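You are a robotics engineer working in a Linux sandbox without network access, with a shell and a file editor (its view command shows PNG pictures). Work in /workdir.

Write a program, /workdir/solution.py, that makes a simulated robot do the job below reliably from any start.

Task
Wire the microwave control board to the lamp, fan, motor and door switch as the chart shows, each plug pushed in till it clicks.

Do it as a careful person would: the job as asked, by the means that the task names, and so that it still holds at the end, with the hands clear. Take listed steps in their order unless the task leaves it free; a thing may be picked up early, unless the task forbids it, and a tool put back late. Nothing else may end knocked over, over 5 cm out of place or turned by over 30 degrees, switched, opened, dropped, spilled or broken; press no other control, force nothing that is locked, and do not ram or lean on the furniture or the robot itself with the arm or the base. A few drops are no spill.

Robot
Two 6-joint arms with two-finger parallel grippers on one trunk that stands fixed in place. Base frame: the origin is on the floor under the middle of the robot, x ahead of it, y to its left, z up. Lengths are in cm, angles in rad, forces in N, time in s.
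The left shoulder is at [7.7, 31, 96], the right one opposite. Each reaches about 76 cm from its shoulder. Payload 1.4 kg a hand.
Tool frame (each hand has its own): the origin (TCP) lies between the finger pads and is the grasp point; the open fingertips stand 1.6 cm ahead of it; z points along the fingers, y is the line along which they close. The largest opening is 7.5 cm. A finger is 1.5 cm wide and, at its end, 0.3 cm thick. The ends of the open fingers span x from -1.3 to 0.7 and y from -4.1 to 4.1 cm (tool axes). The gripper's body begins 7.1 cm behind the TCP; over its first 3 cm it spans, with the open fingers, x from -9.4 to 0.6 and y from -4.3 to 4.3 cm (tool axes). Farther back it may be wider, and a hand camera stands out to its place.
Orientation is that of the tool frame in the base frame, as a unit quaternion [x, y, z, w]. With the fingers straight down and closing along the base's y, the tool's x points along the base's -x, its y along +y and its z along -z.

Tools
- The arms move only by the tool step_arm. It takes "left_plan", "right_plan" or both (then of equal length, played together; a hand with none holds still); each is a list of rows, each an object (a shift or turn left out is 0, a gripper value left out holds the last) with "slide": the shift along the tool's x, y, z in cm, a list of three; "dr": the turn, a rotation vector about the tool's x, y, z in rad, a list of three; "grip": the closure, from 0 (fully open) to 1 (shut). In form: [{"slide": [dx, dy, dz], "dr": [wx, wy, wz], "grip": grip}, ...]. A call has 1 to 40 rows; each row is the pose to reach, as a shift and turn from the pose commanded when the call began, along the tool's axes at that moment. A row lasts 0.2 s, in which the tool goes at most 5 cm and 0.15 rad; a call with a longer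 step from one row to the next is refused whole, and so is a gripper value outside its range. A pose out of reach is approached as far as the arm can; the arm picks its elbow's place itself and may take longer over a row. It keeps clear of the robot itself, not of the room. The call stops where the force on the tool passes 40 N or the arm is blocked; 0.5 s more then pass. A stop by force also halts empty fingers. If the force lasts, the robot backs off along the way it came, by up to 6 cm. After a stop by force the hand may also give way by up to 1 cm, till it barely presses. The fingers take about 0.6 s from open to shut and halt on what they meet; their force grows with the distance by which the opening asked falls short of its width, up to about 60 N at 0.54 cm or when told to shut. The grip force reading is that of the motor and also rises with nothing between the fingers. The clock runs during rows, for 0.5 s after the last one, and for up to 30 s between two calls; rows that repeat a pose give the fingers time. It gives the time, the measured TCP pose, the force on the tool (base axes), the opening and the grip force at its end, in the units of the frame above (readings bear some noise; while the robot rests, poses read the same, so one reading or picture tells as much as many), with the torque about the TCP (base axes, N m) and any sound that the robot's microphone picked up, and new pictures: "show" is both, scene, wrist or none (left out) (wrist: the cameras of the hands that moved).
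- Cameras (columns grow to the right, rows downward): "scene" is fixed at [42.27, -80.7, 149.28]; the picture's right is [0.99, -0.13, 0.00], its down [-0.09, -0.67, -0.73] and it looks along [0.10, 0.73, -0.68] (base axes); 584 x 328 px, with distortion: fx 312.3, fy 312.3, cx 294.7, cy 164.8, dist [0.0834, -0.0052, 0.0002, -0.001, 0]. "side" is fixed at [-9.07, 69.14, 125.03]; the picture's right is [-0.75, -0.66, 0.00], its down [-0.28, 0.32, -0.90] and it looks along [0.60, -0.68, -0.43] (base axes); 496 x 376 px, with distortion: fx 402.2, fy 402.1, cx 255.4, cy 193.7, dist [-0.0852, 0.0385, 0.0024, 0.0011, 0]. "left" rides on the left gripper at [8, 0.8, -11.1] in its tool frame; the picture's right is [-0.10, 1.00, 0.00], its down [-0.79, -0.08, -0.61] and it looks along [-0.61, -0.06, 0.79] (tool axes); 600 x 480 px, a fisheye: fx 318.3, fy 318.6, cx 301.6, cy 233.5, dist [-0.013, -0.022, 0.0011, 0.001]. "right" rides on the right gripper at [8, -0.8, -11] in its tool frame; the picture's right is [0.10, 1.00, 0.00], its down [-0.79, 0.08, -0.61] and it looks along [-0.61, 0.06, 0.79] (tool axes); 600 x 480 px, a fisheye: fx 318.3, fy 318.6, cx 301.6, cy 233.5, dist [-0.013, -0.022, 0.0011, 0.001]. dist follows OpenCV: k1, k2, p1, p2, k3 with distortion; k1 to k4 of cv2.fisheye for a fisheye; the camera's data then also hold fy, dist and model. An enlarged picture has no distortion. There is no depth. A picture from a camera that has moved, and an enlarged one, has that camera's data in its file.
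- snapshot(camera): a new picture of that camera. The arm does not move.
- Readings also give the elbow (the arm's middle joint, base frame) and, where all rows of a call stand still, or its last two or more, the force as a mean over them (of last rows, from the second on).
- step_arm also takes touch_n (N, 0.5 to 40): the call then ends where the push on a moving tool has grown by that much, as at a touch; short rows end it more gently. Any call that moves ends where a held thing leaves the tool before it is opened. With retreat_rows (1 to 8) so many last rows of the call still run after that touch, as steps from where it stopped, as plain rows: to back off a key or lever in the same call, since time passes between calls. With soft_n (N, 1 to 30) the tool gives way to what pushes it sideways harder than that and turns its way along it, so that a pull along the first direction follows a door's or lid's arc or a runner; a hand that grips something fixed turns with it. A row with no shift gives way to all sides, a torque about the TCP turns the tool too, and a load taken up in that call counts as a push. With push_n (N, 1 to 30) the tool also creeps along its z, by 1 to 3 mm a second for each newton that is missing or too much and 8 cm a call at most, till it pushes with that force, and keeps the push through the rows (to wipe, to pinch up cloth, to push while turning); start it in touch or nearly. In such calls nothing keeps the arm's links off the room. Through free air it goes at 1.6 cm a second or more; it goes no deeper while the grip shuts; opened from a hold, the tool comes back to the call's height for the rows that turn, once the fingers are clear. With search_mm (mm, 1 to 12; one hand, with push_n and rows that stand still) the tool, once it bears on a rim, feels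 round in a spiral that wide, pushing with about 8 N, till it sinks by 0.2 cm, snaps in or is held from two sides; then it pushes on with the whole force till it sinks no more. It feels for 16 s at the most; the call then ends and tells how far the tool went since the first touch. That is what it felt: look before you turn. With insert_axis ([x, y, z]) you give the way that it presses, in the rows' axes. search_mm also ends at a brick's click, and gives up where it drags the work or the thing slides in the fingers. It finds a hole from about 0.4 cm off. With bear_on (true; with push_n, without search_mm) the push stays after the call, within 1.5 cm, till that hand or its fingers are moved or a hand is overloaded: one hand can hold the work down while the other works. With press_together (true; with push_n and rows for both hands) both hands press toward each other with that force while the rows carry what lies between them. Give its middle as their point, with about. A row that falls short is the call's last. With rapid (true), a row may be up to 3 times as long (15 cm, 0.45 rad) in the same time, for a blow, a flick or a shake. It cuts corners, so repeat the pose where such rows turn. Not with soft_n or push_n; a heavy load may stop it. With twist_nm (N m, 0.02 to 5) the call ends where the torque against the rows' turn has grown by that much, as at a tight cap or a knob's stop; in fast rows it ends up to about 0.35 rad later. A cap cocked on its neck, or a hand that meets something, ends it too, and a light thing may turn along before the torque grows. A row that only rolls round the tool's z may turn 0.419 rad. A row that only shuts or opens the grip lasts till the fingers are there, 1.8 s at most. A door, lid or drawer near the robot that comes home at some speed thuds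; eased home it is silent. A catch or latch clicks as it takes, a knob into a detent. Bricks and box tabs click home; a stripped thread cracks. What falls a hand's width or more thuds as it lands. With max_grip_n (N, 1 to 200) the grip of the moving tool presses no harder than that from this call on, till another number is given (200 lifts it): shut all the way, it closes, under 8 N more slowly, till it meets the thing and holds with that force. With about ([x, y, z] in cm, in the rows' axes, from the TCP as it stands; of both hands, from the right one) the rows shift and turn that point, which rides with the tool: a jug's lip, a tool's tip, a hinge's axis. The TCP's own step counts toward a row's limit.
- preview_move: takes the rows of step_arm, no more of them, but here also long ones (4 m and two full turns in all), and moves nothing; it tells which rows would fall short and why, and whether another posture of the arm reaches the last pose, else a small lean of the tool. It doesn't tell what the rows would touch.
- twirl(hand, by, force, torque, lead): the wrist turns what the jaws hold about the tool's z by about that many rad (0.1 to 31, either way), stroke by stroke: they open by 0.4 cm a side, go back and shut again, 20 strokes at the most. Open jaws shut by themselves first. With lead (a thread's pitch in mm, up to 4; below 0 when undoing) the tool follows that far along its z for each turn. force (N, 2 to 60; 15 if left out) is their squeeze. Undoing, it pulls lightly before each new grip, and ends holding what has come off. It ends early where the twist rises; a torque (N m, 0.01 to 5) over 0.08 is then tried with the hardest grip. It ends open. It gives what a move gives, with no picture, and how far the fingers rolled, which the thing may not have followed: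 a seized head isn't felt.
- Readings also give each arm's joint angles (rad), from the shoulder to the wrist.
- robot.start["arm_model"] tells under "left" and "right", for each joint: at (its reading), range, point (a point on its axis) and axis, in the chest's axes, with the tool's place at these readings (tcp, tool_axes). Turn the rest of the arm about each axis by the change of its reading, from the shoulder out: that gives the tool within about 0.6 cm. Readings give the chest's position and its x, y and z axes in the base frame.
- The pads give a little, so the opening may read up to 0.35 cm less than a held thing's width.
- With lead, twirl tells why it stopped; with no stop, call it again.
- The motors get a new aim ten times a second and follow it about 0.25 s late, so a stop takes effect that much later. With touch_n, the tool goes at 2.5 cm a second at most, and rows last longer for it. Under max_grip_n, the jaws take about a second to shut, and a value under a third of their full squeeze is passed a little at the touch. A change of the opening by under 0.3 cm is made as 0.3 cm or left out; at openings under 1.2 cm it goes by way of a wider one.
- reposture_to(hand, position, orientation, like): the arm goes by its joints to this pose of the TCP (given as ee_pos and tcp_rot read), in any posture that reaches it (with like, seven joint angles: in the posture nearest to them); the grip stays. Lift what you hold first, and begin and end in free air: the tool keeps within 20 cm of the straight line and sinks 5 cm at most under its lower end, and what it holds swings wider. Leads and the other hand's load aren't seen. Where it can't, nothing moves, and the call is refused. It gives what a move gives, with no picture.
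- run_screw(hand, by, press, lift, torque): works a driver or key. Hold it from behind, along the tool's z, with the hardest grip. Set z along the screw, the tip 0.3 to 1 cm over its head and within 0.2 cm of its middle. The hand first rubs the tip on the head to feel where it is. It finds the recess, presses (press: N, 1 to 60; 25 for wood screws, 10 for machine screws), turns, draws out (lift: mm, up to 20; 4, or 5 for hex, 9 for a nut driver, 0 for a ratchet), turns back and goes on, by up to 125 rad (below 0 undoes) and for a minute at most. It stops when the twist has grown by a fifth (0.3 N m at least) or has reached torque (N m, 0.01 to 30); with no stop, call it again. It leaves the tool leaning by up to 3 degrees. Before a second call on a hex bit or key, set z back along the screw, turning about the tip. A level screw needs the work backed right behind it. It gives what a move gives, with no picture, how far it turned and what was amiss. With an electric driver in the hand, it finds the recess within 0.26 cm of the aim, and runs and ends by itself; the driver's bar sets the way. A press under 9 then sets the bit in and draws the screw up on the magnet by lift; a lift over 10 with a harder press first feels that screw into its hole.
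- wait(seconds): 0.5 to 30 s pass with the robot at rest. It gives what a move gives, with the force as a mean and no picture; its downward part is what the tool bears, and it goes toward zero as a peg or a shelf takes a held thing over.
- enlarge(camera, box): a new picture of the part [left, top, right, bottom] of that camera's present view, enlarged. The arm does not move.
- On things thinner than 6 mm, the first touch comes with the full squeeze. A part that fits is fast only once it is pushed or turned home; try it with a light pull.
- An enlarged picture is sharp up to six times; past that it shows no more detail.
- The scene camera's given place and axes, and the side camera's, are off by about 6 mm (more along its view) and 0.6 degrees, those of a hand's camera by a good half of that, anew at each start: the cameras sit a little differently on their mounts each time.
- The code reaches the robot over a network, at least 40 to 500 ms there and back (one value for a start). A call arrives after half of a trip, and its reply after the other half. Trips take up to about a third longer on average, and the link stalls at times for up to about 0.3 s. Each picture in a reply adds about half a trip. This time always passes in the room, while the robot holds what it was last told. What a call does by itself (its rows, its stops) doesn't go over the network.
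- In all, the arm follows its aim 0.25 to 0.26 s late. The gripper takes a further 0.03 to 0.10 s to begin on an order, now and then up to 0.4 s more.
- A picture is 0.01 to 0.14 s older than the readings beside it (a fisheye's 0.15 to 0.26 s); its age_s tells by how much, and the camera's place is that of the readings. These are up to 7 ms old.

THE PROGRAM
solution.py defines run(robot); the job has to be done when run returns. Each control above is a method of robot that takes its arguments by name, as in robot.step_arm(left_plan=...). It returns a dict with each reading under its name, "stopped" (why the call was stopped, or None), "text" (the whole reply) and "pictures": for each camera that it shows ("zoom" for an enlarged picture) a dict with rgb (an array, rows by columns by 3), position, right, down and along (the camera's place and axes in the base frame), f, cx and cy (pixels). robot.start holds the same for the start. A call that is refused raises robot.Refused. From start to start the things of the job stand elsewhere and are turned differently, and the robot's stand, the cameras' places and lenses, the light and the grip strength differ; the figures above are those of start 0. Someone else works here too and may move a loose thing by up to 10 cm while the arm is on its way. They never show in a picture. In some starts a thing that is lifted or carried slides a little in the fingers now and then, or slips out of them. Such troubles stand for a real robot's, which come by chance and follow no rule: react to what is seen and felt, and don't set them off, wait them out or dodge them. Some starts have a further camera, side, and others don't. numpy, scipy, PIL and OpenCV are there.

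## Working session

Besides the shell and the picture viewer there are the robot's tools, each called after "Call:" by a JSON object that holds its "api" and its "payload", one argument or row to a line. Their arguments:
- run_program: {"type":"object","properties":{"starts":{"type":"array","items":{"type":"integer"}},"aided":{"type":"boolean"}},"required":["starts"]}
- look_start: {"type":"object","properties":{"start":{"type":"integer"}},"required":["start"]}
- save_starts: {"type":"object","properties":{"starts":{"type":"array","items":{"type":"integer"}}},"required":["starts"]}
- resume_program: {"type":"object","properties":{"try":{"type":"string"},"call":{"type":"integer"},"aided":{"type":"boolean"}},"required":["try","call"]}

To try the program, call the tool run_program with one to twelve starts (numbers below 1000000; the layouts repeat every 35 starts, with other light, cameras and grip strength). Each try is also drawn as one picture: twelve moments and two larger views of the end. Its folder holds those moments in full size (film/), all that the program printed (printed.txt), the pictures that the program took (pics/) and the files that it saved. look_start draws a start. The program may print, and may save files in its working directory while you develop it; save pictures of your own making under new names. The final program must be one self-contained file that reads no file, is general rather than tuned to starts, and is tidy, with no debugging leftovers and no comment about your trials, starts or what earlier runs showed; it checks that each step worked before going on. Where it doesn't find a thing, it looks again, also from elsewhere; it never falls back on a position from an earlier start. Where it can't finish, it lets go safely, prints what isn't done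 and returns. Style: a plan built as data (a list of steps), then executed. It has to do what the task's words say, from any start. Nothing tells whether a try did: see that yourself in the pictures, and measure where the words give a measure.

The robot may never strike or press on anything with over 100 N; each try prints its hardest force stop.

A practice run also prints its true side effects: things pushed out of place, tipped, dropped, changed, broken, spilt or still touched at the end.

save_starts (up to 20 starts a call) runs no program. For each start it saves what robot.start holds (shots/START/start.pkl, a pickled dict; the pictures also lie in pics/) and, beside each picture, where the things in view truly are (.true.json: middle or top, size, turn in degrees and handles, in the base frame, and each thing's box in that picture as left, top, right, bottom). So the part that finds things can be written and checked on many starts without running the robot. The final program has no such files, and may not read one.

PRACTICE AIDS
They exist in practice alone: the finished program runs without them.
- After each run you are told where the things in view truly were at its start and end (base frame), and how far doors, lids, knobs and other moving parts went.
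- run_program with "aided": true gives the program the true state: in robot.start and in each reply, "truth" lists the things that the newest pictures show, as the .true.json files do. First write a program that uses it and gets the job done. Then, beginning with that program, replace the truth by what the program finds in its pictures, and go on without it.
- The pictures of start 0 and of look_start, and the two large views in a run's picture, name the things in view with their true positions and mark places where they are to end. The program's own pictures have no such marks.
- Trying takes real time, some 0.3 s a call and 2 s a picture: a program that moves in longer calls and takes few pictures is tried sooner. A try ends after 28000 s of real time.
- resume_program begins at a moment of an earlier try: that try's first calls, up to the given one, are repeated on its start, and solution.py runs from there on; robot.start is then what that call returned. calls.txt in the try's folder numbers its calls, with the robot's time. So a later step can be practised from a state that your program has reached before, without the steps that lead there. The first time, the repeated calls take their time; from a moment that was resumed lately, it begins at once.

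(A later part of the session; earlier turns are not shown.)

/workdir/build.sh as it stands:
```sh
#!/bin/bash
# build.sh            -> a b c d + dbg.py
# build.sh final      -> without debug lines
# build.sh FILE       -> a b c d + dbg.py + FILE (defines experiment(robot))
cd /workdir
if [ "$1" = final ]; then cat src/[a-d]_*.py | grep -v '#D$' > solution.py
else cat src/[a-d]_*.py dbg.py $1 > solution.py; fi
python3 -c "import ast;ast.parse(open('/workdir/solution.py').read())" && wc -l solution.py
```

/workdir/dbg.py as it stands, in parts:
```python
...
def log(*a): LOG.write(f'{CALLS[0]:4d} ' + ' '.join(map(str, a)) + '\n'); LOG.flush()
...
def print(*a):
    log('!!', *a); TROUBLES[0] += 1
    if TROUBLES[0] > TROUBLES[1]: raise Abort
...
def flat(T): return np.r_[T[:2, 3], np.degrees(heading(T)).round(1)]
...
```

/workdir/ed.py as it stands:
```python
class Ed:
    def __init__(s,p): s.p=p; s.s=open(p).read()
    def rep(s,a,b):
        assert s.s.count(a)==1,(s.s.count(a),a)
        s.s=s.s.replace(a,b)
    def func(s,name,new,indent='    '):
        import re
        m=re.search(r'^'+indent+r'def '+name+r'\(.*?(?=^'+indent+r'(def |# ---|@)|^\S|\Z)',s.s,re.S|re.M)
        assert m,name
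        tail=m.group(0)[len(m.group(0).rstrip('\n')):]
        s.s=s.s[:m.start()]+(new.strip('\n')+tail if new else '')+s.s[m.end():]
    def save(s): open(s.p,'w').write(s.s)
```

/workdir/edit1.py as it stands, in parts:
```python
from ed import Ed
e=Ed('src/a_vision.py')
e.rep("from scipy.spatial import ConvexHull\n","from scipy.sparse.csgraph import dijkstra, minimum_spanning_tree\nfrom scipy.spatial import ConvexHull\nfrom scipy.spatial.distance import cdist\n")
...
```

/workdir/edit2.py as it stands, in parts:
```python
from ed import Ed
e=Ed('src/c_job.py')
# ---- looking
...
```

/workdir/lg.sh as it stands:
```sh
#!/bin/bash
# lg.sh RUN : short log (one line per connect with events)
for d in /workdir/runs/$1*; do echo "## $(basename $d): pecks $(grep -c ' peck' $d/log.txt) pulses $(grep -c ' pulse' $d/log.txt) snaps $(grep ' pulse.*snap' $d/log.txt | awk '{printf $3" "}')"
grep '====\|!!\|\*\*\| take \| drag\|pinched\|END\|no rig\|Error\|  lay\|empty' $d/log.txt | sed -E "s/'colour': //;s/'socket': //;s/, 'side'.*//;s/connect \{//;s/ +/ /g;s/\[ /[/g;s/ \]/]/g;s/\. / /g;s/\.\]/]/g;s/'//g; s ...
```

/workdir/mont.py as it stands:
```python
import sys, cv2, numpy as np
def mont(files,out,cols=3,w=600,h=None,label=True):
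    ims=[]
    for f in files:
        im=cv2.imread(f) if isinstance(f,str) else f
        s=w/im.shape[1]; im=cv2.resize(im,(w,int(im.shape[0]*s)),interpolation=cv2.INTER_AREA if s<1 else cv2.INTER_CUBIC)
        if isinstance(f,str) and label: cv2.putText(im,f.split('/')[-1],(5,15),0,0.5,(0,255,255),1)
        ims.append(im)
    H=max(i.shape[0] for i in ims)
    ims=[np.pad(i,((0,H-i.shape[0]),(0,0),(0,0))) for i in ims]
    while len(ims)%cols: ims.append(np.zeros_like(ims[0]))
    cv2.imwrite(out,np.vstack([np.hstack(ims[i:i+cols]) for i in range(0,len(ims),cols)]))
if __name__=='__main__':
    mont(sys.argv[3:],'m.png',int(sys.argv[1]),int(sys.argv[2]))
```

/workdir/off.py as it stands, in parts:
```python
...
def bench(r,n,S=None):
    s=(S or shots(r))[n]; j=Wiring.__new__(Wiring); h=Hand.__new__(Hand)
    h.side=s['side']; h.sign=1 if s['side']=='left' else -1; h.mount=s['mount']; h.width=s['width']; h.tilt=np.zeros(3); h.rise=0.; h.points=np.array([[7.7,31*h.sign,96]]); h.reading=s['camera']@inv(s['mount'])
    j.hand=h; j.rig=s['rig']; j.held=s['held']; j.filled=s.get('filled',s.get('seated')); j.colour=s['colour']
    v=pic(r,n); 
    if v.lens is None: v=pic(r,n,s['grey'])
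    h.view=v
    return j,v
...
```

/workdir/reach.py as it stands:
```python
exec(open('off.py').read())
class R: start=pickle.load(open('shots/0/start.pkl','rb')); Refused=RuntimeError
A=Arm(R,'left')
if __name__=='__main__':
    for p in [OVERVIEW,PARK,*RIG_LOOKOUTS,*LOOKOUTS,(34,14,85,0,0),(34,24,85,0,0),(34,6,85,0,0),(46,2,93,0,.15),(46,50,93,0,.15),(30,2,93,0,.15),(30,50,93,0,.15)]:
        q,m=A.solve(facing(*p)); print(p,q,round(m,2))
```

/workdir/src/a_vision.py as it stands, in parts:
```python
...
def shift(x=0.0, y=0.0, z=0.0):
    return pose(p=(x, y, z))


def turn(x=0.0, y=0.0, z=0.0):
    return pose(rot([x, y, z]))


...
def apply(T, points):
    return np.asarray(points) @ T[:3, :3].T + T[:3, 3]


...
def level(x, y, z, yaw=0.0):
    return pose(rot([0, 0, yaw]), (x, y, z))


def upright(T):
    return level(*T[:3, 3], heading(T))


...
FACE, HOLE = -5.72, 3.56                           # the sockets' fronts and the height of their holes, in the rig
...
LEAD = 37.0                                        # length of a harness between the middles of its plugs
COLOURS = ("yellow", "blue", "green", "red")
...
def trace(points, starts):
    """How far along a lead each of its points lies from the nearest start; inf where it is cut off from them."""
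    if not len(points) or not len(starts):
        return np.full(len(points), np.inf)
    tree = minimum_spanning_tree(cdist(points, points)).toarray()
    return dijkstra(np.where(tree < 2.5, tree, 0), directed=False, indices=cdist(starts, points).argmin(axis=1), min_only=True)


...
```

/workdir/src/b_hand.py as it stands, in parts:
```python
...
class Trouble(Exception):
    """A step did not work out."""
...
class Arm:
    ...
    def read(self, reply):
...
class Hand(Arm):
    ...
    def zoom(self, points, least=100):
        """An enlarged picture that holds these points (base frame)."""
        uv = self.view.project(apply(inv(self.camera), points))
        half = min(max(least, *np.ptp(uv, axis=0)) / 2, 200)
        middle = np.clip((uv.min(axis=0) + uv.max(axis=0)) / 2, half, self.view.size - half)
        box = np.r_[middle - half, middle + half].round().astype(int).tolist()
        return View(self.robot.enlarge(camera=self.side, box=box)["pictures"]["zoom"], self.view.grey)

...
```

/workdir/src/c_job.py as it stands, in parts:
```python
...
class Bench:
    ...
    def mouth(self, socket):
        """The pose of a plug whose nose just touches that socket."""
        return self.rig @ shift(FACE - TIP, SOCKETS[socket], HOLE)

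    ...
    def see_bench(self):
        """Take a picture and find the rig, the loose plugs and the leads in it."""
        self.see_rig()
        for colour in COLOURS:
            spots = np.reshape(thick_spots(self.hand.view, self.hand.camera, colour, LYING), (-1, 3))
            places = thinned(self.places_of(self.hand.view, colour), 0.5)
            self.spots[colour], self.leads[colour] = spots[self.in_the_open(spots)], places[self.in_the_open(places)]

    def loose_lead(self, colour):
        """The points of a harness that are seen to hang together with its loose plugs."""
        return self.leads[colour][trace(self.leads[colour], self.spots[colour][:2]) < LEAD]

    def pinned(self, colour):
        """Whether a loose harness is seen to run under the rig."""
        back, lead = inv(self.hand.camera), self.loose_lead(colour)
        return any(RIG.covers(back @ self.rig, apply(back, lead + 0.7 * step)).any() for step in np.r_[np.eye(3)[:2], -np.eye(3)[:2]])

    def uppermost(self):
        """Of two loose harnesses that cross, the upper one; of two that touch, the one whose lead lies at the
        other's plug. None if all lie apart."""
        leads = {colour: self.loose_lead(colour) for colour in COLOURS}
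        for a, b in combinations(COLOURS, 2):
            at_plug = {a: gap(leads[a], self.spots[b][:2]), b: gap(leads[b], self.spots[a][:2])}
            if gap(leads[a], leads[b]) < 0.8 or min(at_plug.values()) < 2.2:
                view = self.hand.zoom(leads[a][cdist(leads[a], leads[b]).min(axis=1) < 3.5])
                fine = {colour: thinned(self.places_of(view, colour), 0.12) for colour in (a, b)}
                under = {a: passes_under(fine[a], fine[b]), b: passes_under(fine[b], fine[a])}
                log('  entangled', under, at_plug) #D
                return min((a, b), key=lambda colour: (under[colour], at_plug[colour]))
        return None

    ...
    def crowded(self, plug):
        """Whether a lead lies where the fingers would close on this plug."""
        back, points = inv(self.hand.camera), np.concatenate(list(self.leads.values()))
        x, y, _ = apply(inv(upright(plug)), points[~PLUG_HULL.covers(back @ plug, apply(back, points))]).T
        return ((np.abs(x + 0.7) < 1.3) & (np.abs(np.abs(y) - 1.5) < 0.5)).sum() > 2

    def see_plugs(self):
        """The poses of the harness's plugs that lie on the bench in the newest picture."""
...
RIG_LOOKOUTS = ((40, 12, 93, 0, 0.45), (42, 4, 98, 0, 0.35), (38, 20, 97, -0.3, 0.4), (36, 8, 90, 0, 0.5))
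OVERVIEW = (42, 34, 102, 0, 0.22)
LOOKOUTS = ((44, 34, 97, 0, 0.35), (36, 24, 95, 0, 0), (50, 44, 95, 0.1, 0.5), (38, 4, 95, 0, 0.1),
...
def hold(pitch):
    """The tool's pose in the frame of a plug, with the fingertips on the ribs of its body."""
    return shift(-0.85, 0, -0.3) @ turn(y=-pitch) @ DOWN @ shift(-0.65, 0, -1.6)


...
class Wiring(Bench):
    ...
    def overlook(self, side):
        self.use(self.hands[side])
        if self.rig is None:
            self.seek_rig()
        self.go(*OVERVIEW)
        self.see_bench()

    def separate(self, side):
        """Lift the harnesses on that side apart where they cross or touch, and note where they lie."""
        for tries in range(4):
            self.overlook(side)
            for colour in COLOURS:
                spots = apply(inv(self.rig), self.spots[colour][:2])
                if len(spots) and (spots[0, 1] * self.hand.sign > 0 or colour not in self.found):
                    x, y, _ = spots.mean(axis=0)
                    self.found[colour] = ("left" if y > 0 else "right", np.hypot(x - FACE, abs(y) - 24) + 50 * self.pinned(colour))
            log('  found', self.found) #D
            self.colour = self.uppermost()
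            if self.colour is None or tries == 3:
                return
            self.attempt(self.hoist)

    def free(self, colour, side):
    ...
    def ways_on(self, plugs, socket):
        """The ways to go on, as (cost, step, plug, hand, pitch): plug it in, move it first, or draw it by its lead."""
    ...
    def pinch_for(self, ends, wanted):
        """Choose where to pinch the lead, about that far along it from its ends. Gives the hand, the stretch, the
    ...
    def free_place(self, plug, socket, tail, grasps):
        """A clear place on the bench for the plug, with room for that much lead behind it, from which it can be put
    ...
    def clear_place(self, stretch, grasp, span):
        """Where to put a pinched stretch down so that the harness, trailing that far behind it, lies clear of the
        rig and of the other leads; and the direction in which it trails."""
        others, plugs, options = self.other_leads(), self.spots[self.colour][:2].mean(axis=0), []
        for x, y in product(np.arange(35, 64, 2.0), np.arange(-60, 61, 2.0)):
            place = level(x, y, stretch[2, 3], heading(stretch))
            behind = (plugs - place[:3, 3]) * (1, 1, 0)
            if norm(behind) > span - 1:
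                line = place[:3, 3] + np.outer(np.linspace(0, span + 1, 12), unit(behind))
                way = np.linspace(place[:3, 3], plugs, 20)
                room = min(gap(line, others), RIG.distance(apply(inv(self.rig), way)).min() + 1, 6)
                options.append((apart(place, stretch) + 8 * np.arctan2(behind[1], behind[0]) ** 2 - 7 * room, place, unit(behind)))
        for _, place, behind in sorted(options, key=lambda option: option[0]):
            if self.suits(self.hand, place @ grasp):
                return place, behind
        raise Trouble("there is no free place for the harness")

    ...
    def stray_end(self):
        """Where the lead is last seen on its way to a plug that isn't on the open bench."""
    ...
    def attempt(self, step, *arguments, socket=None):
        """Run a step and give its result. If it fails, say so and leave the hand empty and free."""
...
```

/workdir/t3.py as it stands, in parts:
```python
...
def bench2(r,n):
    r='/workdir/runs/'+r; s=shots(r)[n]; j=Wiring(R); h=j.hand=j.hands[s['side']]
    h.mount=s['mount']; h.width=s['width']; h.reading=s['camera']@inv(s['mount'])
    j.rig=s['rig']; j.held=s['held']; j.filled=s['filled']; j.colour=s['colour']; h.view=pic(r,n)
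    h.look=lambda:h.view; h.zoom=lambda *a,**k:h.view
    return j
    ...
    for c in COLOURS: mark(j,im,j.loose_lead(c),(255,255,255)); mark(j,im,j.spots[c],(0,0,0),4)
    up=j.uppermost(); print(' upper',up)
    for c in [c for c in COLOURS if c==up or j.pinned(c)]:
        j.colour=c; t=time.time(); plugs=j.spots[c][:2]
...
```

View /workdir/m.png

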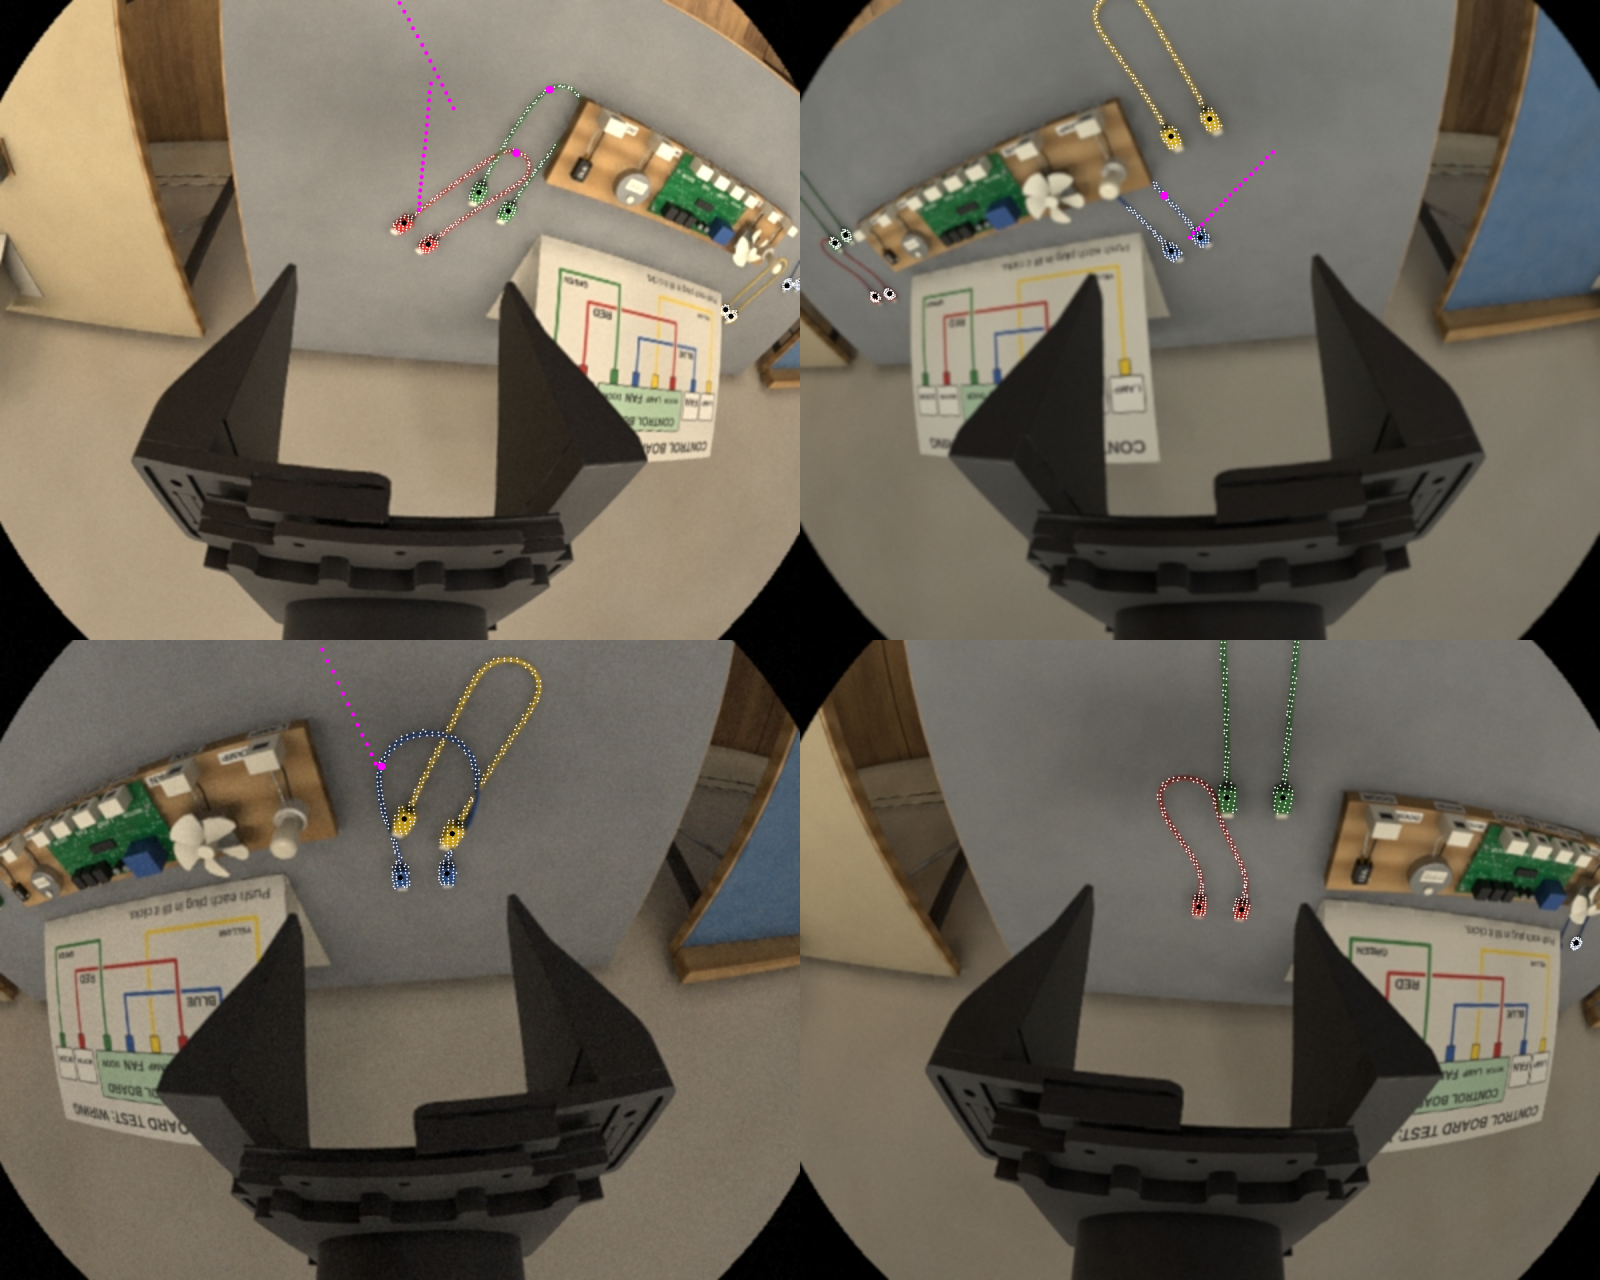

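```bash
cd /workdir && python3 - <<'EOF'
from ed import Ed
e=Ed('src/a_vision.py')
e.rep('''    tree = minimum_spanning_tree(cdist(points, points)).toarray()
    return dijkstra(np.where(tree < 2.5, tree, 0), directed=False, indices=cdist(starts, points).argmin(axis=1), min_only=True)''',
'''    spans = cdist(points, points)
    linked = (spans < 1) | (minimum_spanning_tree(spans).toarray() > 0) & (spans < 2.5)
    return dijkstra(spans * linked, directed=False, indices=cdist(starts, points).argmin(axis=1), min_only=True)''')
e.save()
e=Ed('src/c_job.py')
e.rep('OVERVIEW = (42, 34, 102, 0, 0.22)','OVERVIEW = (37, 34, 105, 0, 0.28)')
e.rep('''    def uppermost(self):''','''    def uppermost(self, colours):''')
e.rep('''        leads = {colour: self.loose_lead(colour) for colour in COLOURS}
        for a, b in combinations(COLOURS, 2):''','''        leads = {colour: self.loose_lead(colour) for colour in colours}
        for a, b in combinations(colours, 2):''')
e.rep('''                view = self.hand.zoom(leads[a][cdist(leads[a], leads[b]).min(axis=1) < 3.5])''','''                spans = cdist(leads[a], leads[b]).min(axis=1)
                view = self.hand.zoom(leads[a][spans < spans.min() + 3])''')
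e.func('separate','''
    def separate(self, side):
        """Lift the harnesses on that side apart where they cross or touch, and note where they lie."""
        for tries in range(4):
            self.overlook(side)
            here = [colour for colour in COLOURS if (self.spots[colour][:1, 1] * self.hand.sign > 0).any()]
            for colour in here:
                x, y, _ = apply(inv(self.rig), self.spots[colour][:2]).mean(axis=0)
                self.found[colour] = (side, np.hypot(x - FACE, abs(y) - 24) + 50 * self.pinned(colour))
            log('  found', self.found) #D
            self.colour = self.uppermost(here)
            if self.colour is None or tries == 3:
                return
            self.attempt(self.hoist)
''')
e.save()
s=open('t3.py').read().replace("up=j.uppermost()","here=[c for c in COLOURS if (j.spots[c][:1,1]*j.hand.sign>0).any()]; up=j.uppermost(here)").replace("[c for c in COLOURS if c==up","[c for c in here if c==up")
open('t3.py','w').write(s)
EOF
python3 t3.py 024_start13:9 024_start25:7 023_start3:15 023_start25:18
```

```text
## 024_start13:9 right [54.11  7.01 -8.  ] 2.7 {'yellow': (2, 146, 88, False), 'blue': (1, 98, 77, False), 'green': (2, 226, 149, True), 'red': (2, 271, 187, False)}
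 upper red
 hoist green right [ 44.83 -18.05 -83.4 ] [ 0.  -8.6  0. ] 17.3 -> [ 35.  -40.  -83.4] [0.83 0.56 0.  ] 0.1 0.2
 hoist red right [  54.34  -20.35 -119.7 ] [ 1.3 -8.5 17.2] 18.0 -> [  51.   -32.  -119.7] [1.   0.05 0.  ] 0.1 0.2
## 024_start25:7 left [55.36  3.34  9.6 ] 2.6 {'yellow': (2, 273, 178, False), 'blue': (2, 140, 140, True), 'green': (2, 74, 66, True), 'red': (2, 155, 77, False)}
 upper None
 hoist blue left [59.06 28.04 25.1 ] [  0.  -17.2   0. ] 9.7 -> [49.  46.  25.1] [ 0.78 -0.63  0.  ] 0.2 0.2
## 023_start3:15 left [52.68  3.65  1.6 ] 0.1 {'yellow': (2, 349, 211, False), 'blue': (2, 225, 194, False), 'green': (0, 59, 0, False), 'red': (0, 139, 0, False)}
 upper blue
 hoist blue left [ 49.25  35.09 -76.6 ] [ 0.  -8.6  0. ] 17.5 -> [ 45.   60.  -76.6] [ 0.63 -0.77  0.  ] 0.1 0.2
## 023_start25:18 right [54.72  2.99  7.3 ] 0.1 {'yellow': (0, 119, 0, False), 'blue': (1, 53, 50, True), 'green': (2, 215, 153, False), 'red': (2, 300, 200, False)}
 upper red
 hoist red right [ 53.26 -34.04  68.6 ] [ 0.  -8.6  0. ] 18.4 -> [ 55.  -40.   68.6] [0.83 0.56 0.  ] 0.1 0.2
```

View /workdir/m.png

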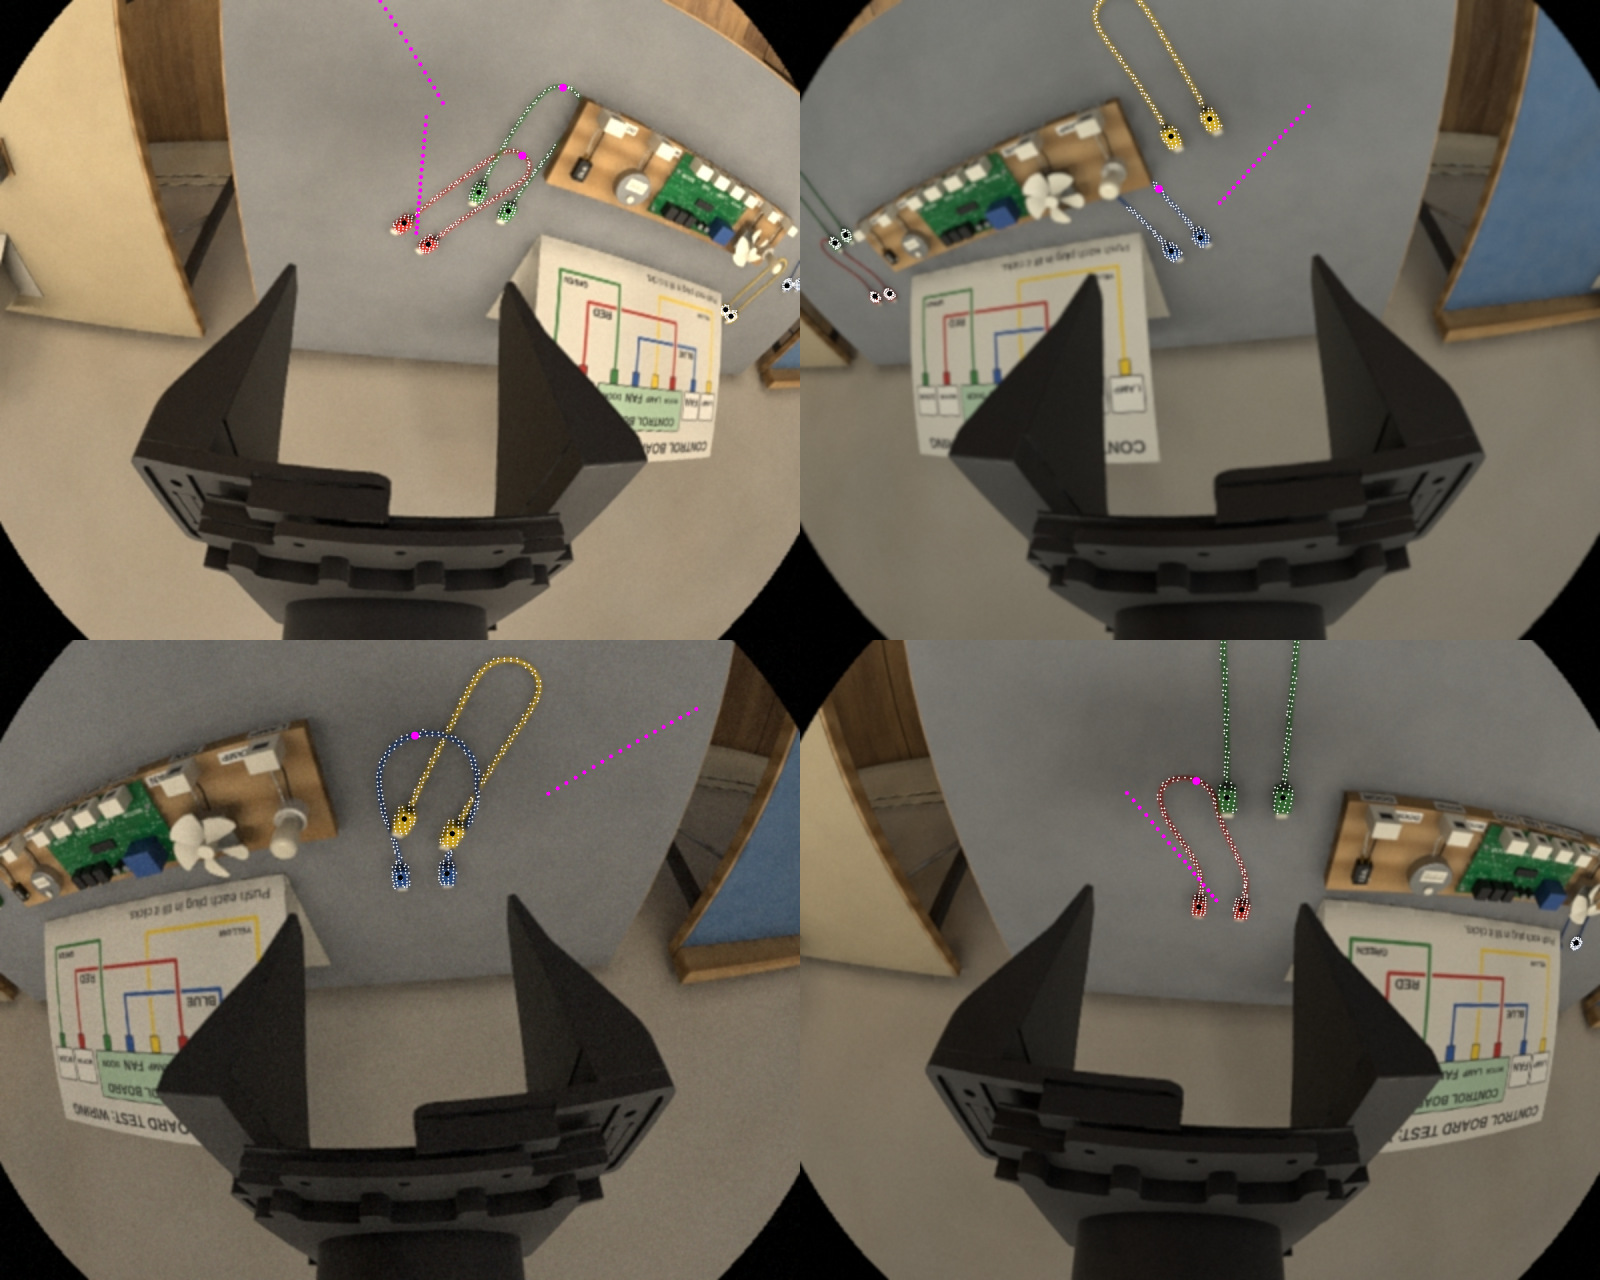

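```bash
cd /workdir && sed -i 's/np.arange(-60, 61, 2.0)/np.arange(-56, 57, 2.0)/' src/c_job.py && cat > t5.py <<'EOF'
exec(open('t3.py').read().rsplit("if __name__",1)[0])
CH=dict(yellow=(0, 3), blue=(1, 4), red=(6, 2), green=(7, 5))
for a,cols in (('023_start3:15',('yellow','blue')),('023_start25:18',('green','red')),('023_start3:38',('green','red'))):
    r,n=a.split(':'); j=bench2(r,int(n)); j.see_bench(); h0=j.hand
    for c in cols:
        j.colour=c; j.laid=[]; plugs=j.see_plugs(); print(a,c,[(flat(p),j.crowded(p)) for p in plugs])
        for s in CH[c]:
            if not plugs: continue
            t=time.time(); w=min(j.ways_on(plugs,s),key=lambda w:w[0]); print('   ',s,round(w[0],2),w[1],flat(w[2]),w[3] and w[3].side,w[4],round(time.time()-t,1))
        for p in plugs[:1]:
            t=time.time()
            try:
                hand,stretch,grasp,along=j.pinch_for([p[:3,3]],6); j.hand=hand
                goal,_=j.free_place(p,s,along,[shift(-along)@grasp]); print('    drag',flat(stretch),round(along,1),flat(goal),round(time.time()-t,1))
                t=time.time(); goal,g=j.free_place(upright(p),s,3,[shift(z=.63)@turn(x=r)@hold(.44) for r in (.96,-.96)]); print('    lay',flat(goal),round(time.time()-t,1))
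            except Trouble as e: print('    ',e,round(time.time()-t,1))
            j.hand=h0
        print('    stray',flat(j.stray_end()))
EOF
python3 t5.py
```

```text
023_start3:15 yellow [(array([ 60.27,  37.7 , -26.1 ]), False), (array([ 58.07,  33.27, -26.1 ]), True)]
    0 0.51 insert [ 60.27  37.7  -26.1 ] left 0.44 0.0
    3 0.58 insert [ 60.27  37.7  -26.1 ] left 0.44 0.0
    drag [ 51.01  42.23 -27.4 ] 10.8 [58.  36.   1.6] 0.2
    lay [60.  44.   1.6] 0.2
    stray [61.93 37.12  0.  ]
023_start3:15 blue [(array([65.92, 37.34, -1.9 ]), False), (array([65.74, 32.47, -1.1 ]), False)]
    1 0.62 insert [65.74 32.47 -1.1 ] left 0.52 0.0
    4 0.67 insert [65.74 32.47 -1.1 ] left 0.52 0.0
     the lead is out of reach 0.1
    stray [34.03  0.26  0.  ]
023_start25:18 green [(array([ 54.2 , -26.43,   7.6 ]), False), (array([ 54.71, -31.24,   7.9 ]), True)]
    7 0.46 insert [ 54.2  -26.43   7.6 ] right 0.44 0.0
    5 0.53 insert [ 54.2  -26.43   7.6 ] right 0.44 0.0
    drag [ 47.98 -27.24   8.6 ] 6.1 [ 54.  -26.    7.3] 0.2
    lay [ 46.  -22.    7.3] 0.2
    stray [ 55.86 -26.43   0.  ]
023_start25:18 red [(array([ 70.25, -27.53,   0.2 ]), False), (array([ 70.18, -32.38,  -0.  ]), False)]
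    6 0.8 insert [ 70.18 -32.38  -0.  ] right 0.68 0.0
    2 0.88 insert [ 70.18 -32.38  -0.  ] right 0.68 0.0
    drag [ 64.94 -27.97  17.1 ] 5.5 [44.  -6.   7.3] 0.2
    lay [ 60.  -26.    7.3] 0.2Traceback (most recent call last):
  File "/workdir/t5.py", line 18, in <module>
    print('    stray',flat(j.stray_end()))
                           ~~~~~~~~~~~^^
  File "<string>", line 1298, in stray_end
Trouble: the harness is not in sight
```

```bash
cd /workdir && python3 - <<'EOF'
from ed import Ed
e=Ed('src/c_job.py')
e.func('stray_end','''
    def stray_end(self):
        """Where the lead is last seen on its way to a plug that isn't on the open bench."""
        lead = self.leads[self.colour]
        anchors = [self.mouth(k)[:3, 3] for k, colour in self.filled.items() if colour == self.colour]
        traces = [trace(lead, [start]) for start in anchors or lead[np.argsort(lead[:, 0])][::12]]
        along = max(traces, key=lambda along: (along < LEAD).sum(), default=np.zeros(0))
        if (along < LEAD).sum() < 10:
            raise Trouble("the harness is not in sight")
        return level(*lead[np.where(along < LEAD, along, 0).argmax()])
''')
e.save()
EOF
python3 t5.py | grep stray
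sed -i "s/| take \\\\| drag/| take \\\\| hoist \\\\|entangled\\\\|crowded\\\\|resync\\\\| drag /" lg.sh; grep -c hoist lg.sh; rm -f STOP; ./build.sh
```

```text
    stray [61.93 37.12  0.  ]
    stray [67.87 31.62  0.  ]
    stray [ 55.86 -26.43   0.  ]
    stray [ 72.03 -32.04   0.  ]
    stray [81.67  3.4   0.  ]
    stray [81.98 -4.99  0.  ]
1
1516 solution.py
```

Call:
{"api": "run_program", "payload": {
  "starts": [38,42,48,49,51,60,69,46,62,45],
  "aided": true
}}

```text
start 38: the program ran to its end; ended at 1158 s after 688 calls; force stops 0; side effects: none; picture: runs/025_start38/film.png
truly, at the start (base frame, cm): yellow harness lead middle [49.2, 40.0, 74.2]; yellow harness plug middle [59.7, 37.3, 74.6], turned -117.0 degrees; yellow harness plug middle [57.5, 33.1, 74.6], turned -117.0 degrees; blue harness lead middle [55.0, 35.5, 74.4]; blue harness plug middle [65.2, 36.9, 74.6], turned -93.0 degrees; blue harness plug middle [65.0, 32.1, 74.6], turned -93.0 degrees; red harness lead middle [33.5, -26.2, 74.2]; red harness plug middle [43.9, -23.6, 74.6], turned -89.0 degrees; red harness plug middle [44.0, -28.4, 74.6], turned -89.0 degrees; green harness lead middle [44.5, -27.3, 74.3]; green harness plug middle [55.5, -28.7, 74.6], turned -122.0 degrees; green harness plug middle [52.9, -32.8, 74.6], turned -122.0 degrees
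truly, at the end (base frame, cm): yellow harness lead middle [37.0, 14.8, 75.7]; yellow harness plug middle [45.1, 5.6, 77.6], turned -90.0 degrees; yellow harness plug middle [44.9, 24.1, 77.6], turned -86.0 degrees; blue harness lead middle [33.8, 12.8, 78.0]; blue harness plug middle [44.9, 16.7, 77.6], turned -92.0 degrees; blue harness plug middle [37.9, 12.0, 75.0], turned 102.0 degrees; red harness lead middle [38.5, -1.3, 76.1]; red harness plug middle [45.2, -9.3, 77.5], turned -91.0 degrees; red harness plug middle [45.1, 9.3, 77.6], turned -89.0 degrees; green harness lead middle [37.1, -9.0, 75.8]; green harness plug middle [45.3, -16.9, 77.6], turned -91.0 degrees; green harness plug middle [45.1, -2.1, 77.6], turned -87.0 degrees; test rig middle [51.7, 3.7, 77.6], turned -89.0 degrees; wiring chart middle [72.3, -0.7, 87.3], turned -89.0 degrees
aborted
in 7 calls 688 troubles 6

start 42: the program ran to its end; ended at 563 s after 395 calls; force stops 0; side effects: none; picture: runs/025_start42/film.png
truly, at the start (base frame, cm): yellow harness lead middle [58.2, 18.9, 74.2]; yellow harness plug middle [67.4, 24.5, 74.6], turned -72.0 degrees; yellow harness plug middle [68.9, 19.9, 74.6], turned -72.0 degrees; blue harness lead middle [58.8, 40.8, 74.2]; blue harness plug middle [67.7, 46.9, 74.6], turned -68.0 degrees; blue harness plug middle [69.5, 42.5, 74.6], turned -68.0 degrees; red harness lead middle [60.5, -40.1, 74.2]; red harness plug middle [71.0, -37.9, 74.6], turned -91.0 degrees; red harness plug middle [70.9, -42.7, 74.6], turned -91.0 degrees; green harness lead middle [45.7, -32.3, 74.2]; green harness plug middle [55.1, -27.0, 74.6], turned -73.0 degrees; green harness plug middle [56.5, -31.6, 74.6], turned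 -73.0 degrees
truly, at the end (base frame, cm): yellow harness lead middle [58.2, 18.9, 74.2]; yellow harness plug middle [67.4, 24.5, 74.6], turned -72.0 degrees; yellow harness plug middle [68.9, 19.9, 74.6], turned -72.0 degrees; blue harness lead middle [37.4, 8.3, 76.0]; blue harness plug middle [46.3, 1.1, 77.7], turned -88.0 degrees; blue harness plug middle [45.7, 16.0, 77.7], turned -86.0 degrees; red harness lead middle [38.3, -1.0, 76.3]; red harness plug middle [46.7, -9.9, 77.6], turned -89.0 degrees; red harness plug middle [46.0, 8.7, 77.7], turned -87.0 degrees; green harness lead middle [38.3, -10.4, 75.8]; green harness plug middle [47.0, -17.4, 77.6], turned -89.0 degrees; green harness plug middle [46.4, -2.7, 77.7], turned -88.0 degrees; test rig middle [52.8, 3.3, 77.7], turned -88.0 degrees; wiring chart middle [81.4, -9.2, 87.3], turned -74.0 degrees
aborted
in 6 calls 395 troubles 6

start 48: the program ran to its end; ended at 959 s after 751 calls; force stops 0; side effects: none; picture: runs/025_start48/film.png
truly, at the start (base frame, cm): yellow harness lead middle [65.2, 38.1, 74.2]; yellow harness plug middle [75.9, 37.3, 74.6], turned -107.0 degrees; yellow harness plug middle [74.5, 32.7, 74.6], turned -107.0 degrees; blue harness lead middle [53.0, 47.3, 74.2]; blue harness plug middle [62.6, 52.1, 74.6], turned -77.0 degrees; blue harness plug middle [63.7, 47.4, 74.6], turned -77.0 degrees; red harness lead middle [59.4, -23.7, 74.2]; red harness plug middle [69.1, -28.4, 74.6], turned -129.0 degrees; red harness plug middle [66.1, -32.1, 74.6], turned -129.0 degrees; green harness lead middle [50.8, -18.7, 74.3]; green harness plug middle [62.0, -19.3, 74.6], turned -106.0 degrees; green harness plug middle [59.8, -23.7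, 74.7], turned -100.0 degrees
truly, at the end (base frame, cm): yellow harness lead middle [65.2, 38.1, 74.2]; yellow harness plug middle [75.9, 37.3, 74.6], turned -107.0 degrees; yellow harness plug middle [74.5, 32.7, 74.6], turned -107.0 degrees; blue harness lead middle [37.8, 14.0, 77.2]; blue harness plug middle [46.0, 6.0, 77.6], turned -95.0 degrees; blue harness plug middle [47.2, 20.8, 77.6], turned -94.0 degrees; red harness lead middle [37.9, 5.9, 76.6]; red harness plug middle [46.6, 13.6, 77.6], turned -95.0 degrees; red harness plug middle [45.0, -5.0, 77.6], turned -96.0 degrees; green harness lead middle [39.8, 0.6, 75.5]; green harness plug middle [43.6, 15.2, 74.6], turned 9.0 degrees; green harness plug middle [44.4, -12.5, 77.6], turned -97.0 degrees; test rig middle [52.7, 7.3, 77.6], turned -95.0 degrees; wiring chart middle [76.8, 6.2, 87.3], turned -97.0 degrees
aborted
in 6 calls 751 troubles 1

start 49: the program ran to its end; ended at 486 s after 383 calls; force stops 1, the hardest at 40 N; side effects: none; picture: runs/025_start49/film.png
truly, at the start (base frame, cm): yellow harness lead middle [59.5, 20.9, 74.2]; yellow harness plug middle [68.6, 26.7, 74.6], turned -70.0 degrees; yellow harness plug middle [70.2, 22.2, 74.6], turned -70.0 degrees; blue harness lead middle [35.7, 45.9, 74.2]; blue harness plug middle [45.4, 41.4, 74.6], turned -128.0 degrees; blue harness plug middle [42.5, 37.6, 74.6], turned -128.0 degrees; red harness lead middle [41.2, -31.6, 74.4]; red harness plug middle [51.5, -28.6, 74.6], turned -87.0 degrees; red harness plug middle [51.8, -33.4, 74.6], turned -86.0 degrees; green harness lead middle [47.2, -27.8, 74.2]; green harness plug middle [57.5, -24.5, 74.6], turned -85.0 degrees; green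 harness plug middle [57.8, -29.3, 74.6], turned -85.0 degrees; test rig middle [54.8, 2.1, 77.7], turned -83.0 degrees
truly, at the end (base frame, cm): yellow harness lead middle [59.5, 20.9, 74.2]; yellow harness plug middle [68.6, 26.7, 74.6], turned -70.0 degrees; yellow harness plug middle [70.2, 22.2, 74.6], turned -70.0 degrees; blue harness lead middle [39.2, 5.8, 76.2]; blue harness plug middle [48.5, -0.5, 77.6], turned -83.0 degrees; blue harness plug middle [46.8, 14.3, 77.7], turned -83.0 degrees; red harness lead middle [40.6, -3.3, 76.5]; red harness plug middle [49.8, -11.5, 77.6], turned -84.0 degrees; red harness plug middle [47.7, 7.0, 77.7], turned -83.0 degrees; green harness lead middle [41.4, -12.6, 75.8]; green harness plug middle [50.7, -19.0, 77.6], turned -84.0 degrees; green harness plug middle [49.0, -4.3, 77.7], turned -83.0 degrees; test rig middle [54.8, 2.1, 77.7], turned -83.0 degrees
aborted
in 6 calls 383 troubles 6

start 51: the program ran to its end; ended at 555 s after 442 calls; force stops 0; side effects: none; picture: runs/025_start51/film.png
truly, at the start (base frame, cm): yellow harness lead middle [52.3, 24.6, 74.2]; yellow harness plug middle [63.0, 23.1, 74.6], turned -111.0 degrees; yellow harness plug middle [61.2, 18.6, 74.6], turned -111.0 degrees; blue harness lead middle [52.0, 34.6, 74.2]; blue harness plug middle [62.7, 35.7, 74.6], turned -97.0 degrees; blue harness plug middle [62.1, 31.0, 74.6], turned -97.0 degrees; red harness lead middle [42.6, -42.8, 74.2]; red harness plug middle [52.9, -46.0, 74.6], turned -120.0 degrees; red harness plug middle [50.5, -50.1, 74.6], turned -120.0 degrees; green harness lead middle [47.8, -44.3, 75.0]; green harness plug middle [56.9, -39.1, 74.6], turned -73.0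 degrees; green harness plug middle [58.3, -43.6, 74.6], turned -73.0 degrees; test rig middle [53.1, -8.7, 77.6], turned -77.0 degrees
truly, at the end (base frame, cm): yellow harness lead middle [36.8, -1.4, 76.1]; yellow harness plug middle [46.4, -8.4, 77.6], turned -77.0 degrees; yellow harness plug middle [42.0, 9.6, 77.6], turned -74.0 degrees; blue harness lead middle [36.4, -5.9, 76.4]; blue harness plug middle [47.3, -12.1, 77.6], turned -77.0 degrees; blue harness plug middle [43.7, 2.3, 77.6], turned -75.0 degrees; red harness lead middle [39.4, -16.5, 76.5]; red harness plug middle [50.0, -22.9, 77.6], turned -76.0 degrees; red harness plug middle [45.5, -4.7, 77.6], turned -76.0 degrees; green harness lead middle [42.1, -23.5, 76.9]; green harness plug middle [51.7, -30.1, 77.5], turned -77.0 degrees; green harness plug middle [48.2, -15.8, 77.6], turned -76.0 degrees
in 8 calls 442 troubles 0

start 60: the program ran to its end; ended at 1037 s after 713 calls; force stops 1, the hardest at 43 N; side effects: hn blue lead is still touched; picture: runs/025_start60/film.png
truly, at the start (base frame, cm): yellow harness lead middle [40.5, 29.2, 74.2]; yellow harness plug middle [49.6, 34.9, 74.6], turned -70.0 degrees; yellow harness plug middle [51.2, 30.4, 74.6], turned -70.0 degrees; blue harness lead middle [58.6, 25.0, 74.2]; blue harness plug middle [66.8, 31.8, 74.6], turned -63.0 degrees; red harness lead middle [59.4, -32.3, 74.2]; red harness plug middle [69.2, -27.1, 74.6], turned -89.0 degrees; red harness plug middle [69.3, -31.9, 74.6], turned -89.0 degrees; green harness lead middle [43.6, -30.1, 74.2]; green harness plug middle [53.6, -26.2, 74.6], turned -81.0 degrees; green harness plug middle [54.3, -31.0, 74.6], turned -81.0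 degrees; test rig middle [53.7, 3.0, 77.7], turned -82.0 degrees
truly, at the end (base frame, cm): yellow harness lead middle [41.0, 13.1, 76.9]; yellow harness plug middle [49.1, 23.5, 77.7], turned -82.0 degrees; yellow harness plug middle [49.7, 5.1, 77.7], turned 90.0 degrees; blue harness lead middle [58.5, 24.9, 75.3]; blue harness plug middle [65.5, 29.9, 79.1], turned -76.0 degrees; blue harness plug middle [69.0, 27.6, 74.6], turned -63.0 degrees; red harness lead middle [41.9, -0.4, 76.1]; red harness plug middle [50.1, -9.8, 77.6], turned -89.0 degrees; red harness plug middle [49.6, 8.9, 77.7], turned -88.0 degrees; green harness lead middle [41.7, -10.2, 75.8]; green harness plug middle [50.3, -17.3, 77.6], turned -90.0 degrees; green harness plug middle [49.9, -2.5, 77.7], turned -86.0 degrees; test rig middle [56.3, 3.4, 77.7], turned -88.0 degrees; wiring chart middle [74.8, 3.0, 87.3], turned -88.0 degrees
aborted
in 6 calls 713 troubles 6

start 69: the program ran to its end; ended at 1142 s after 751 calls; force stops 0; side effects: none; picture: runs/025_start69/film.png
truly, at the start (base frame, cm): yellow harness lead middle [58.6, 26.0, 74.2]; yellow harness plug middle [68.7, 29.6, 74.6], turned -83.0 degrees; yellow harness plug middle [69.3, 24.9, 74.6], turned -83.0 degrees; blue harness lead middle [35.1, 47.3, 74.2]; blue harness plug middle [45.8, 48.4, 74.6], turned -97.0 degrees; blue harness plug middle [45.2, 43.7, 74.6], turned -97.0 degrees; red harness lead middle [43.9, -38.5, 74.2]; red harness plug middle [53.6, -33.9, 74.6], turned -78.0 degrees; red harness plug middle [54.6, -38.5, 74.6], turned -78.0 degrees; green harness lead middle [53.5, -29.1, 74.2]; green harness plug middle [62.6, -24.1, 74.6], turned -66.0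 degrees; green harness plug middle [64.5, -28.5, 74.6], turned -66.0 degrees; test rig middle [53.4, 2.9, 77.7], turned -82.0 degrees
truly, at the end (base frame, cm): yellow harness lead middle [41.0, 29.7, 75.2]; yellow harness plug middle [43.1, 31.7, 74.8], turned -139.0 degrees; yellow harness plug middle [54.1, 24.9, 74.7], turned 3.0 degrees; blue harness lead middle [35.7, 5.1, 76.1]; blue harness plug middle [45.6, -0.1, 77.7], turned -78.0 degrees; blue harness plug middle [42.2, 14.4, 77.7], turned -75.0 degrees; red harness lead middle [38.4, -3.7, 76.2]; red harness plug middle [48.1, -10.9, 77.6], turned -78.0 degrees; red harness plug middle [43.9, 7.2, 77.7], turned -74.0 degrees; green harness lead middle [40.1, -12.8, 75.8]; green harness plug middle [49.8, -18.2, 77.6], turned -77.0 degrees; green harness plug middle [46.5, -3.8, 77.6], turned -76.0 degrees; test rig middle [51.6, 3.2, 77.7], turned -77.0 degrees
aborted
in 6 calls 751 troubles 4

start 46: the program ran to its end; ended at 936 s after 594 calls; force stops 0; side effects: none; picture: runs/025_start46/film.png
truly, at the start (base frame, cm): yellow harness lead middle [46.3, 32.1, 74.2]; yellow harness plug middle [56.6, 35.1, 74.6], turned -87.0 degrees; yellow harness plug middle [56.9, 30.3, 74.6], turned -87.0 degrees; blue harness lead middle [63.6, 41.8, 74.2]; blue harness plug middle [73.8, 45.3, 74.6], turned -84.0 degrees; blue harness plug middle [74.3, 40.5, 74.6], turned -84.0 degrees; red harness lead middle [54.4, -38.2, 74.2]; red harness plug middle [65.0, -36.8, 74.6], turned -96.0 degrees; red harness plug middle [64.6, -41.6, 74.6], turned -96.0 degrees; green harness lead middle [42.4, -24.5, 74.2]; green harness plug middle [53.0, -26.3, 74.6], turned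 -112.0 degrees; green harness plug middle [51.2, -30.8, 74.6], turned -113.0 degrees
truly, at the end (base frame, cm): yellow harness lead middle [40.6, 14.4, 75.9]; yellow harness plug middle [46.7, 4.0, 77.6], turned -104.0 degrees; yellow harness plug middle [49.6, 22.2, 77.6], turned -97.0 degrees; blue harness lead middle [39.2, 8.9, 76.3]; blue harness plug middle [46.2, 0.1, 77.6], turned -99.0 degrees; blue harness plug middle [48.5, 14.8, 77.6], turned -99.0 degrees; red harness lead middle [37.1, -1.5, 76.2]; red harness plug middle [44.4, -10.8, 77.6], turned -99.0 degrees; red harness plug middle [47.3, 7.6, 77.6], turned -98.0 degrees; green harness lead middle [36.5, -9.0, 76.1]; green harness plug middle [43.2, -18.2, 77.6], turned -101.0 degrees; green harness plug middle [45.5, -3.7, 77.6], turned -98.0 degrees
in 8 calls 594 troubles 5

start 62: the program ran to its end; ended at 448 s after 322 calls; force stops 0; side effects: none; picture: runs/025_start62/film.png
truly, at the start (base frame, cm): yellow harness lead middle [47.8, 19.4, 74.2]; yellow harness plug middle [56.6, 25.5, 74.6], turned -68.0 degrees; yellow harness plug middle [58.4, 21.1, 74.6], turned -68.0 degrees; blue harness lead middle [55.1, 30.1, 74.2]; blue harness plug middle [63.3, 37.0, 74.6], turned -63.0 degrees; blue harness plug middle [65.5, 32.8, 74.6], turned -63.0 degrees; red harness lead middle [52.6, -43.2, 74.5]; red harness plug middle [63.4, -45.0, 74.6], turned -118.0 degrees; red harness plug middle [61.1, -49.2, 74.6], turned -118.0 degrees; green harness lead middle [47.3, -41.6, 74.2]; green harness plug middle [56.4, -35.8, 74.6], turned -70.0 degrees; green harness plug middle [58.0, -40.3, 74.6], turned -70.0 degrees
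truly, at the end (base frame, cm): yellow harness lead middle [38.2, 9.5, 74.3]; yellow harness plug middle [50.7, 21.3, 74.6], turned -47.0 degrees; yellow harness plug middle [38.7, -3.7, 74.7], turned -107.0 degrees; blue harness lead middle [34.6, -7.3, 74.4]; blue harness plug middle [41.3, -5.7, 74.7], turned -52.0 degrees; blue harness plug middle [41.8, -16.5, 75.3], turned -107.0 degrees; red harness lead middle [49.9, -50.2, 74.3]; red harness plug middle [61.4, -45.7, 74.6], turned -84.0 degrees; red harness plug middle [58.4, -50.8, 74.6], turned -69.0 degrees; green harness lead middle [47.3, -41.6, 74.2]; green harness plug middle [56.4, -35.8, 74.6], turned -70.0 degrees; green harness plug middle [58.0, -40.3, 74.6], turned -70.0 degrees; test rig middle [53.6, -7.6, 77.6], turned -81.0 degrees; wiring chart middle [83.0, -15.0, 87.3], turned -103.0 degrees
aborted
in 1 calls 322 troubles 6

start 45: the program ran to its end; ended at 462 s after 411 calls; force stops 0; side effects: none; picture: runs/025_start45/film.png
truly, at the start (base frame, cm): yellow harness lead middle [50.7, 32.4, 74.2]; yellow harness plug middle [61.3, 33.5, 74.6], turned -97.0 degrees; yellow harness plug middle [60.8, 28.8, 74.6], turned -97.0 degrees; blue harness lead middle [39.1, 40.2, 74.2]; blue harness plug middle [47.9, 46.4, 74.6], turned -68.0 degrees; blue harness plug middle [49.7, 41.9, 74.6], turned -68.0 degrees; red harness lead middle [55.9, -32.0, 74.3]; red harness plug middle [67.1, -31.7, 74.6], turned -113.0 degrees; red harness plug middle [65.2, -36.1, 74.6], turned -113.0 degrees; green harness lead middle [50.0, -29.3, 74.2]; green harness plug middle [60.8, -29.1, 74.6], turned -102.0 degrees; green harness plug middle [59.8, -33.8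, 74.6], turned -102.0 degrees
truly, at the end (base frame, cm): yellow harness lead middle [37.8, 12.3, 76.3]; yellow harness plug middle [46.0, 3.8, 77.6], turned -87.0 degrees; yellow harness plug middle [44.9, 22.3, 77.6], turned -86.0 degrees; blue harness lead middle [36.6, 7.8, 76.5]; blue harness plug middle [46.3, 0.0, 77.6], turned -87.0 degrees; blue harness plug middle [45.4, 14.8, 77.6], turned -86.0 degrees; red harness lead middle [38.6, -2.4, 76.2]; red harness plug middle [46.9, -11.1, 77.6], turned -88.0 degrees; red harness plug middle [45.8, 7.5, 77.6], turned -86.0 degrees; green harness lead middle [38.5, -11.8, 75.8]; green harness plug middle [47.4, -18.6, 77.6], turned -88.0 degrees; green harness plug middle [46.5, -3.9, 77.6], turned -86.0 degrees
in 8 calls 411 troubles 0
```

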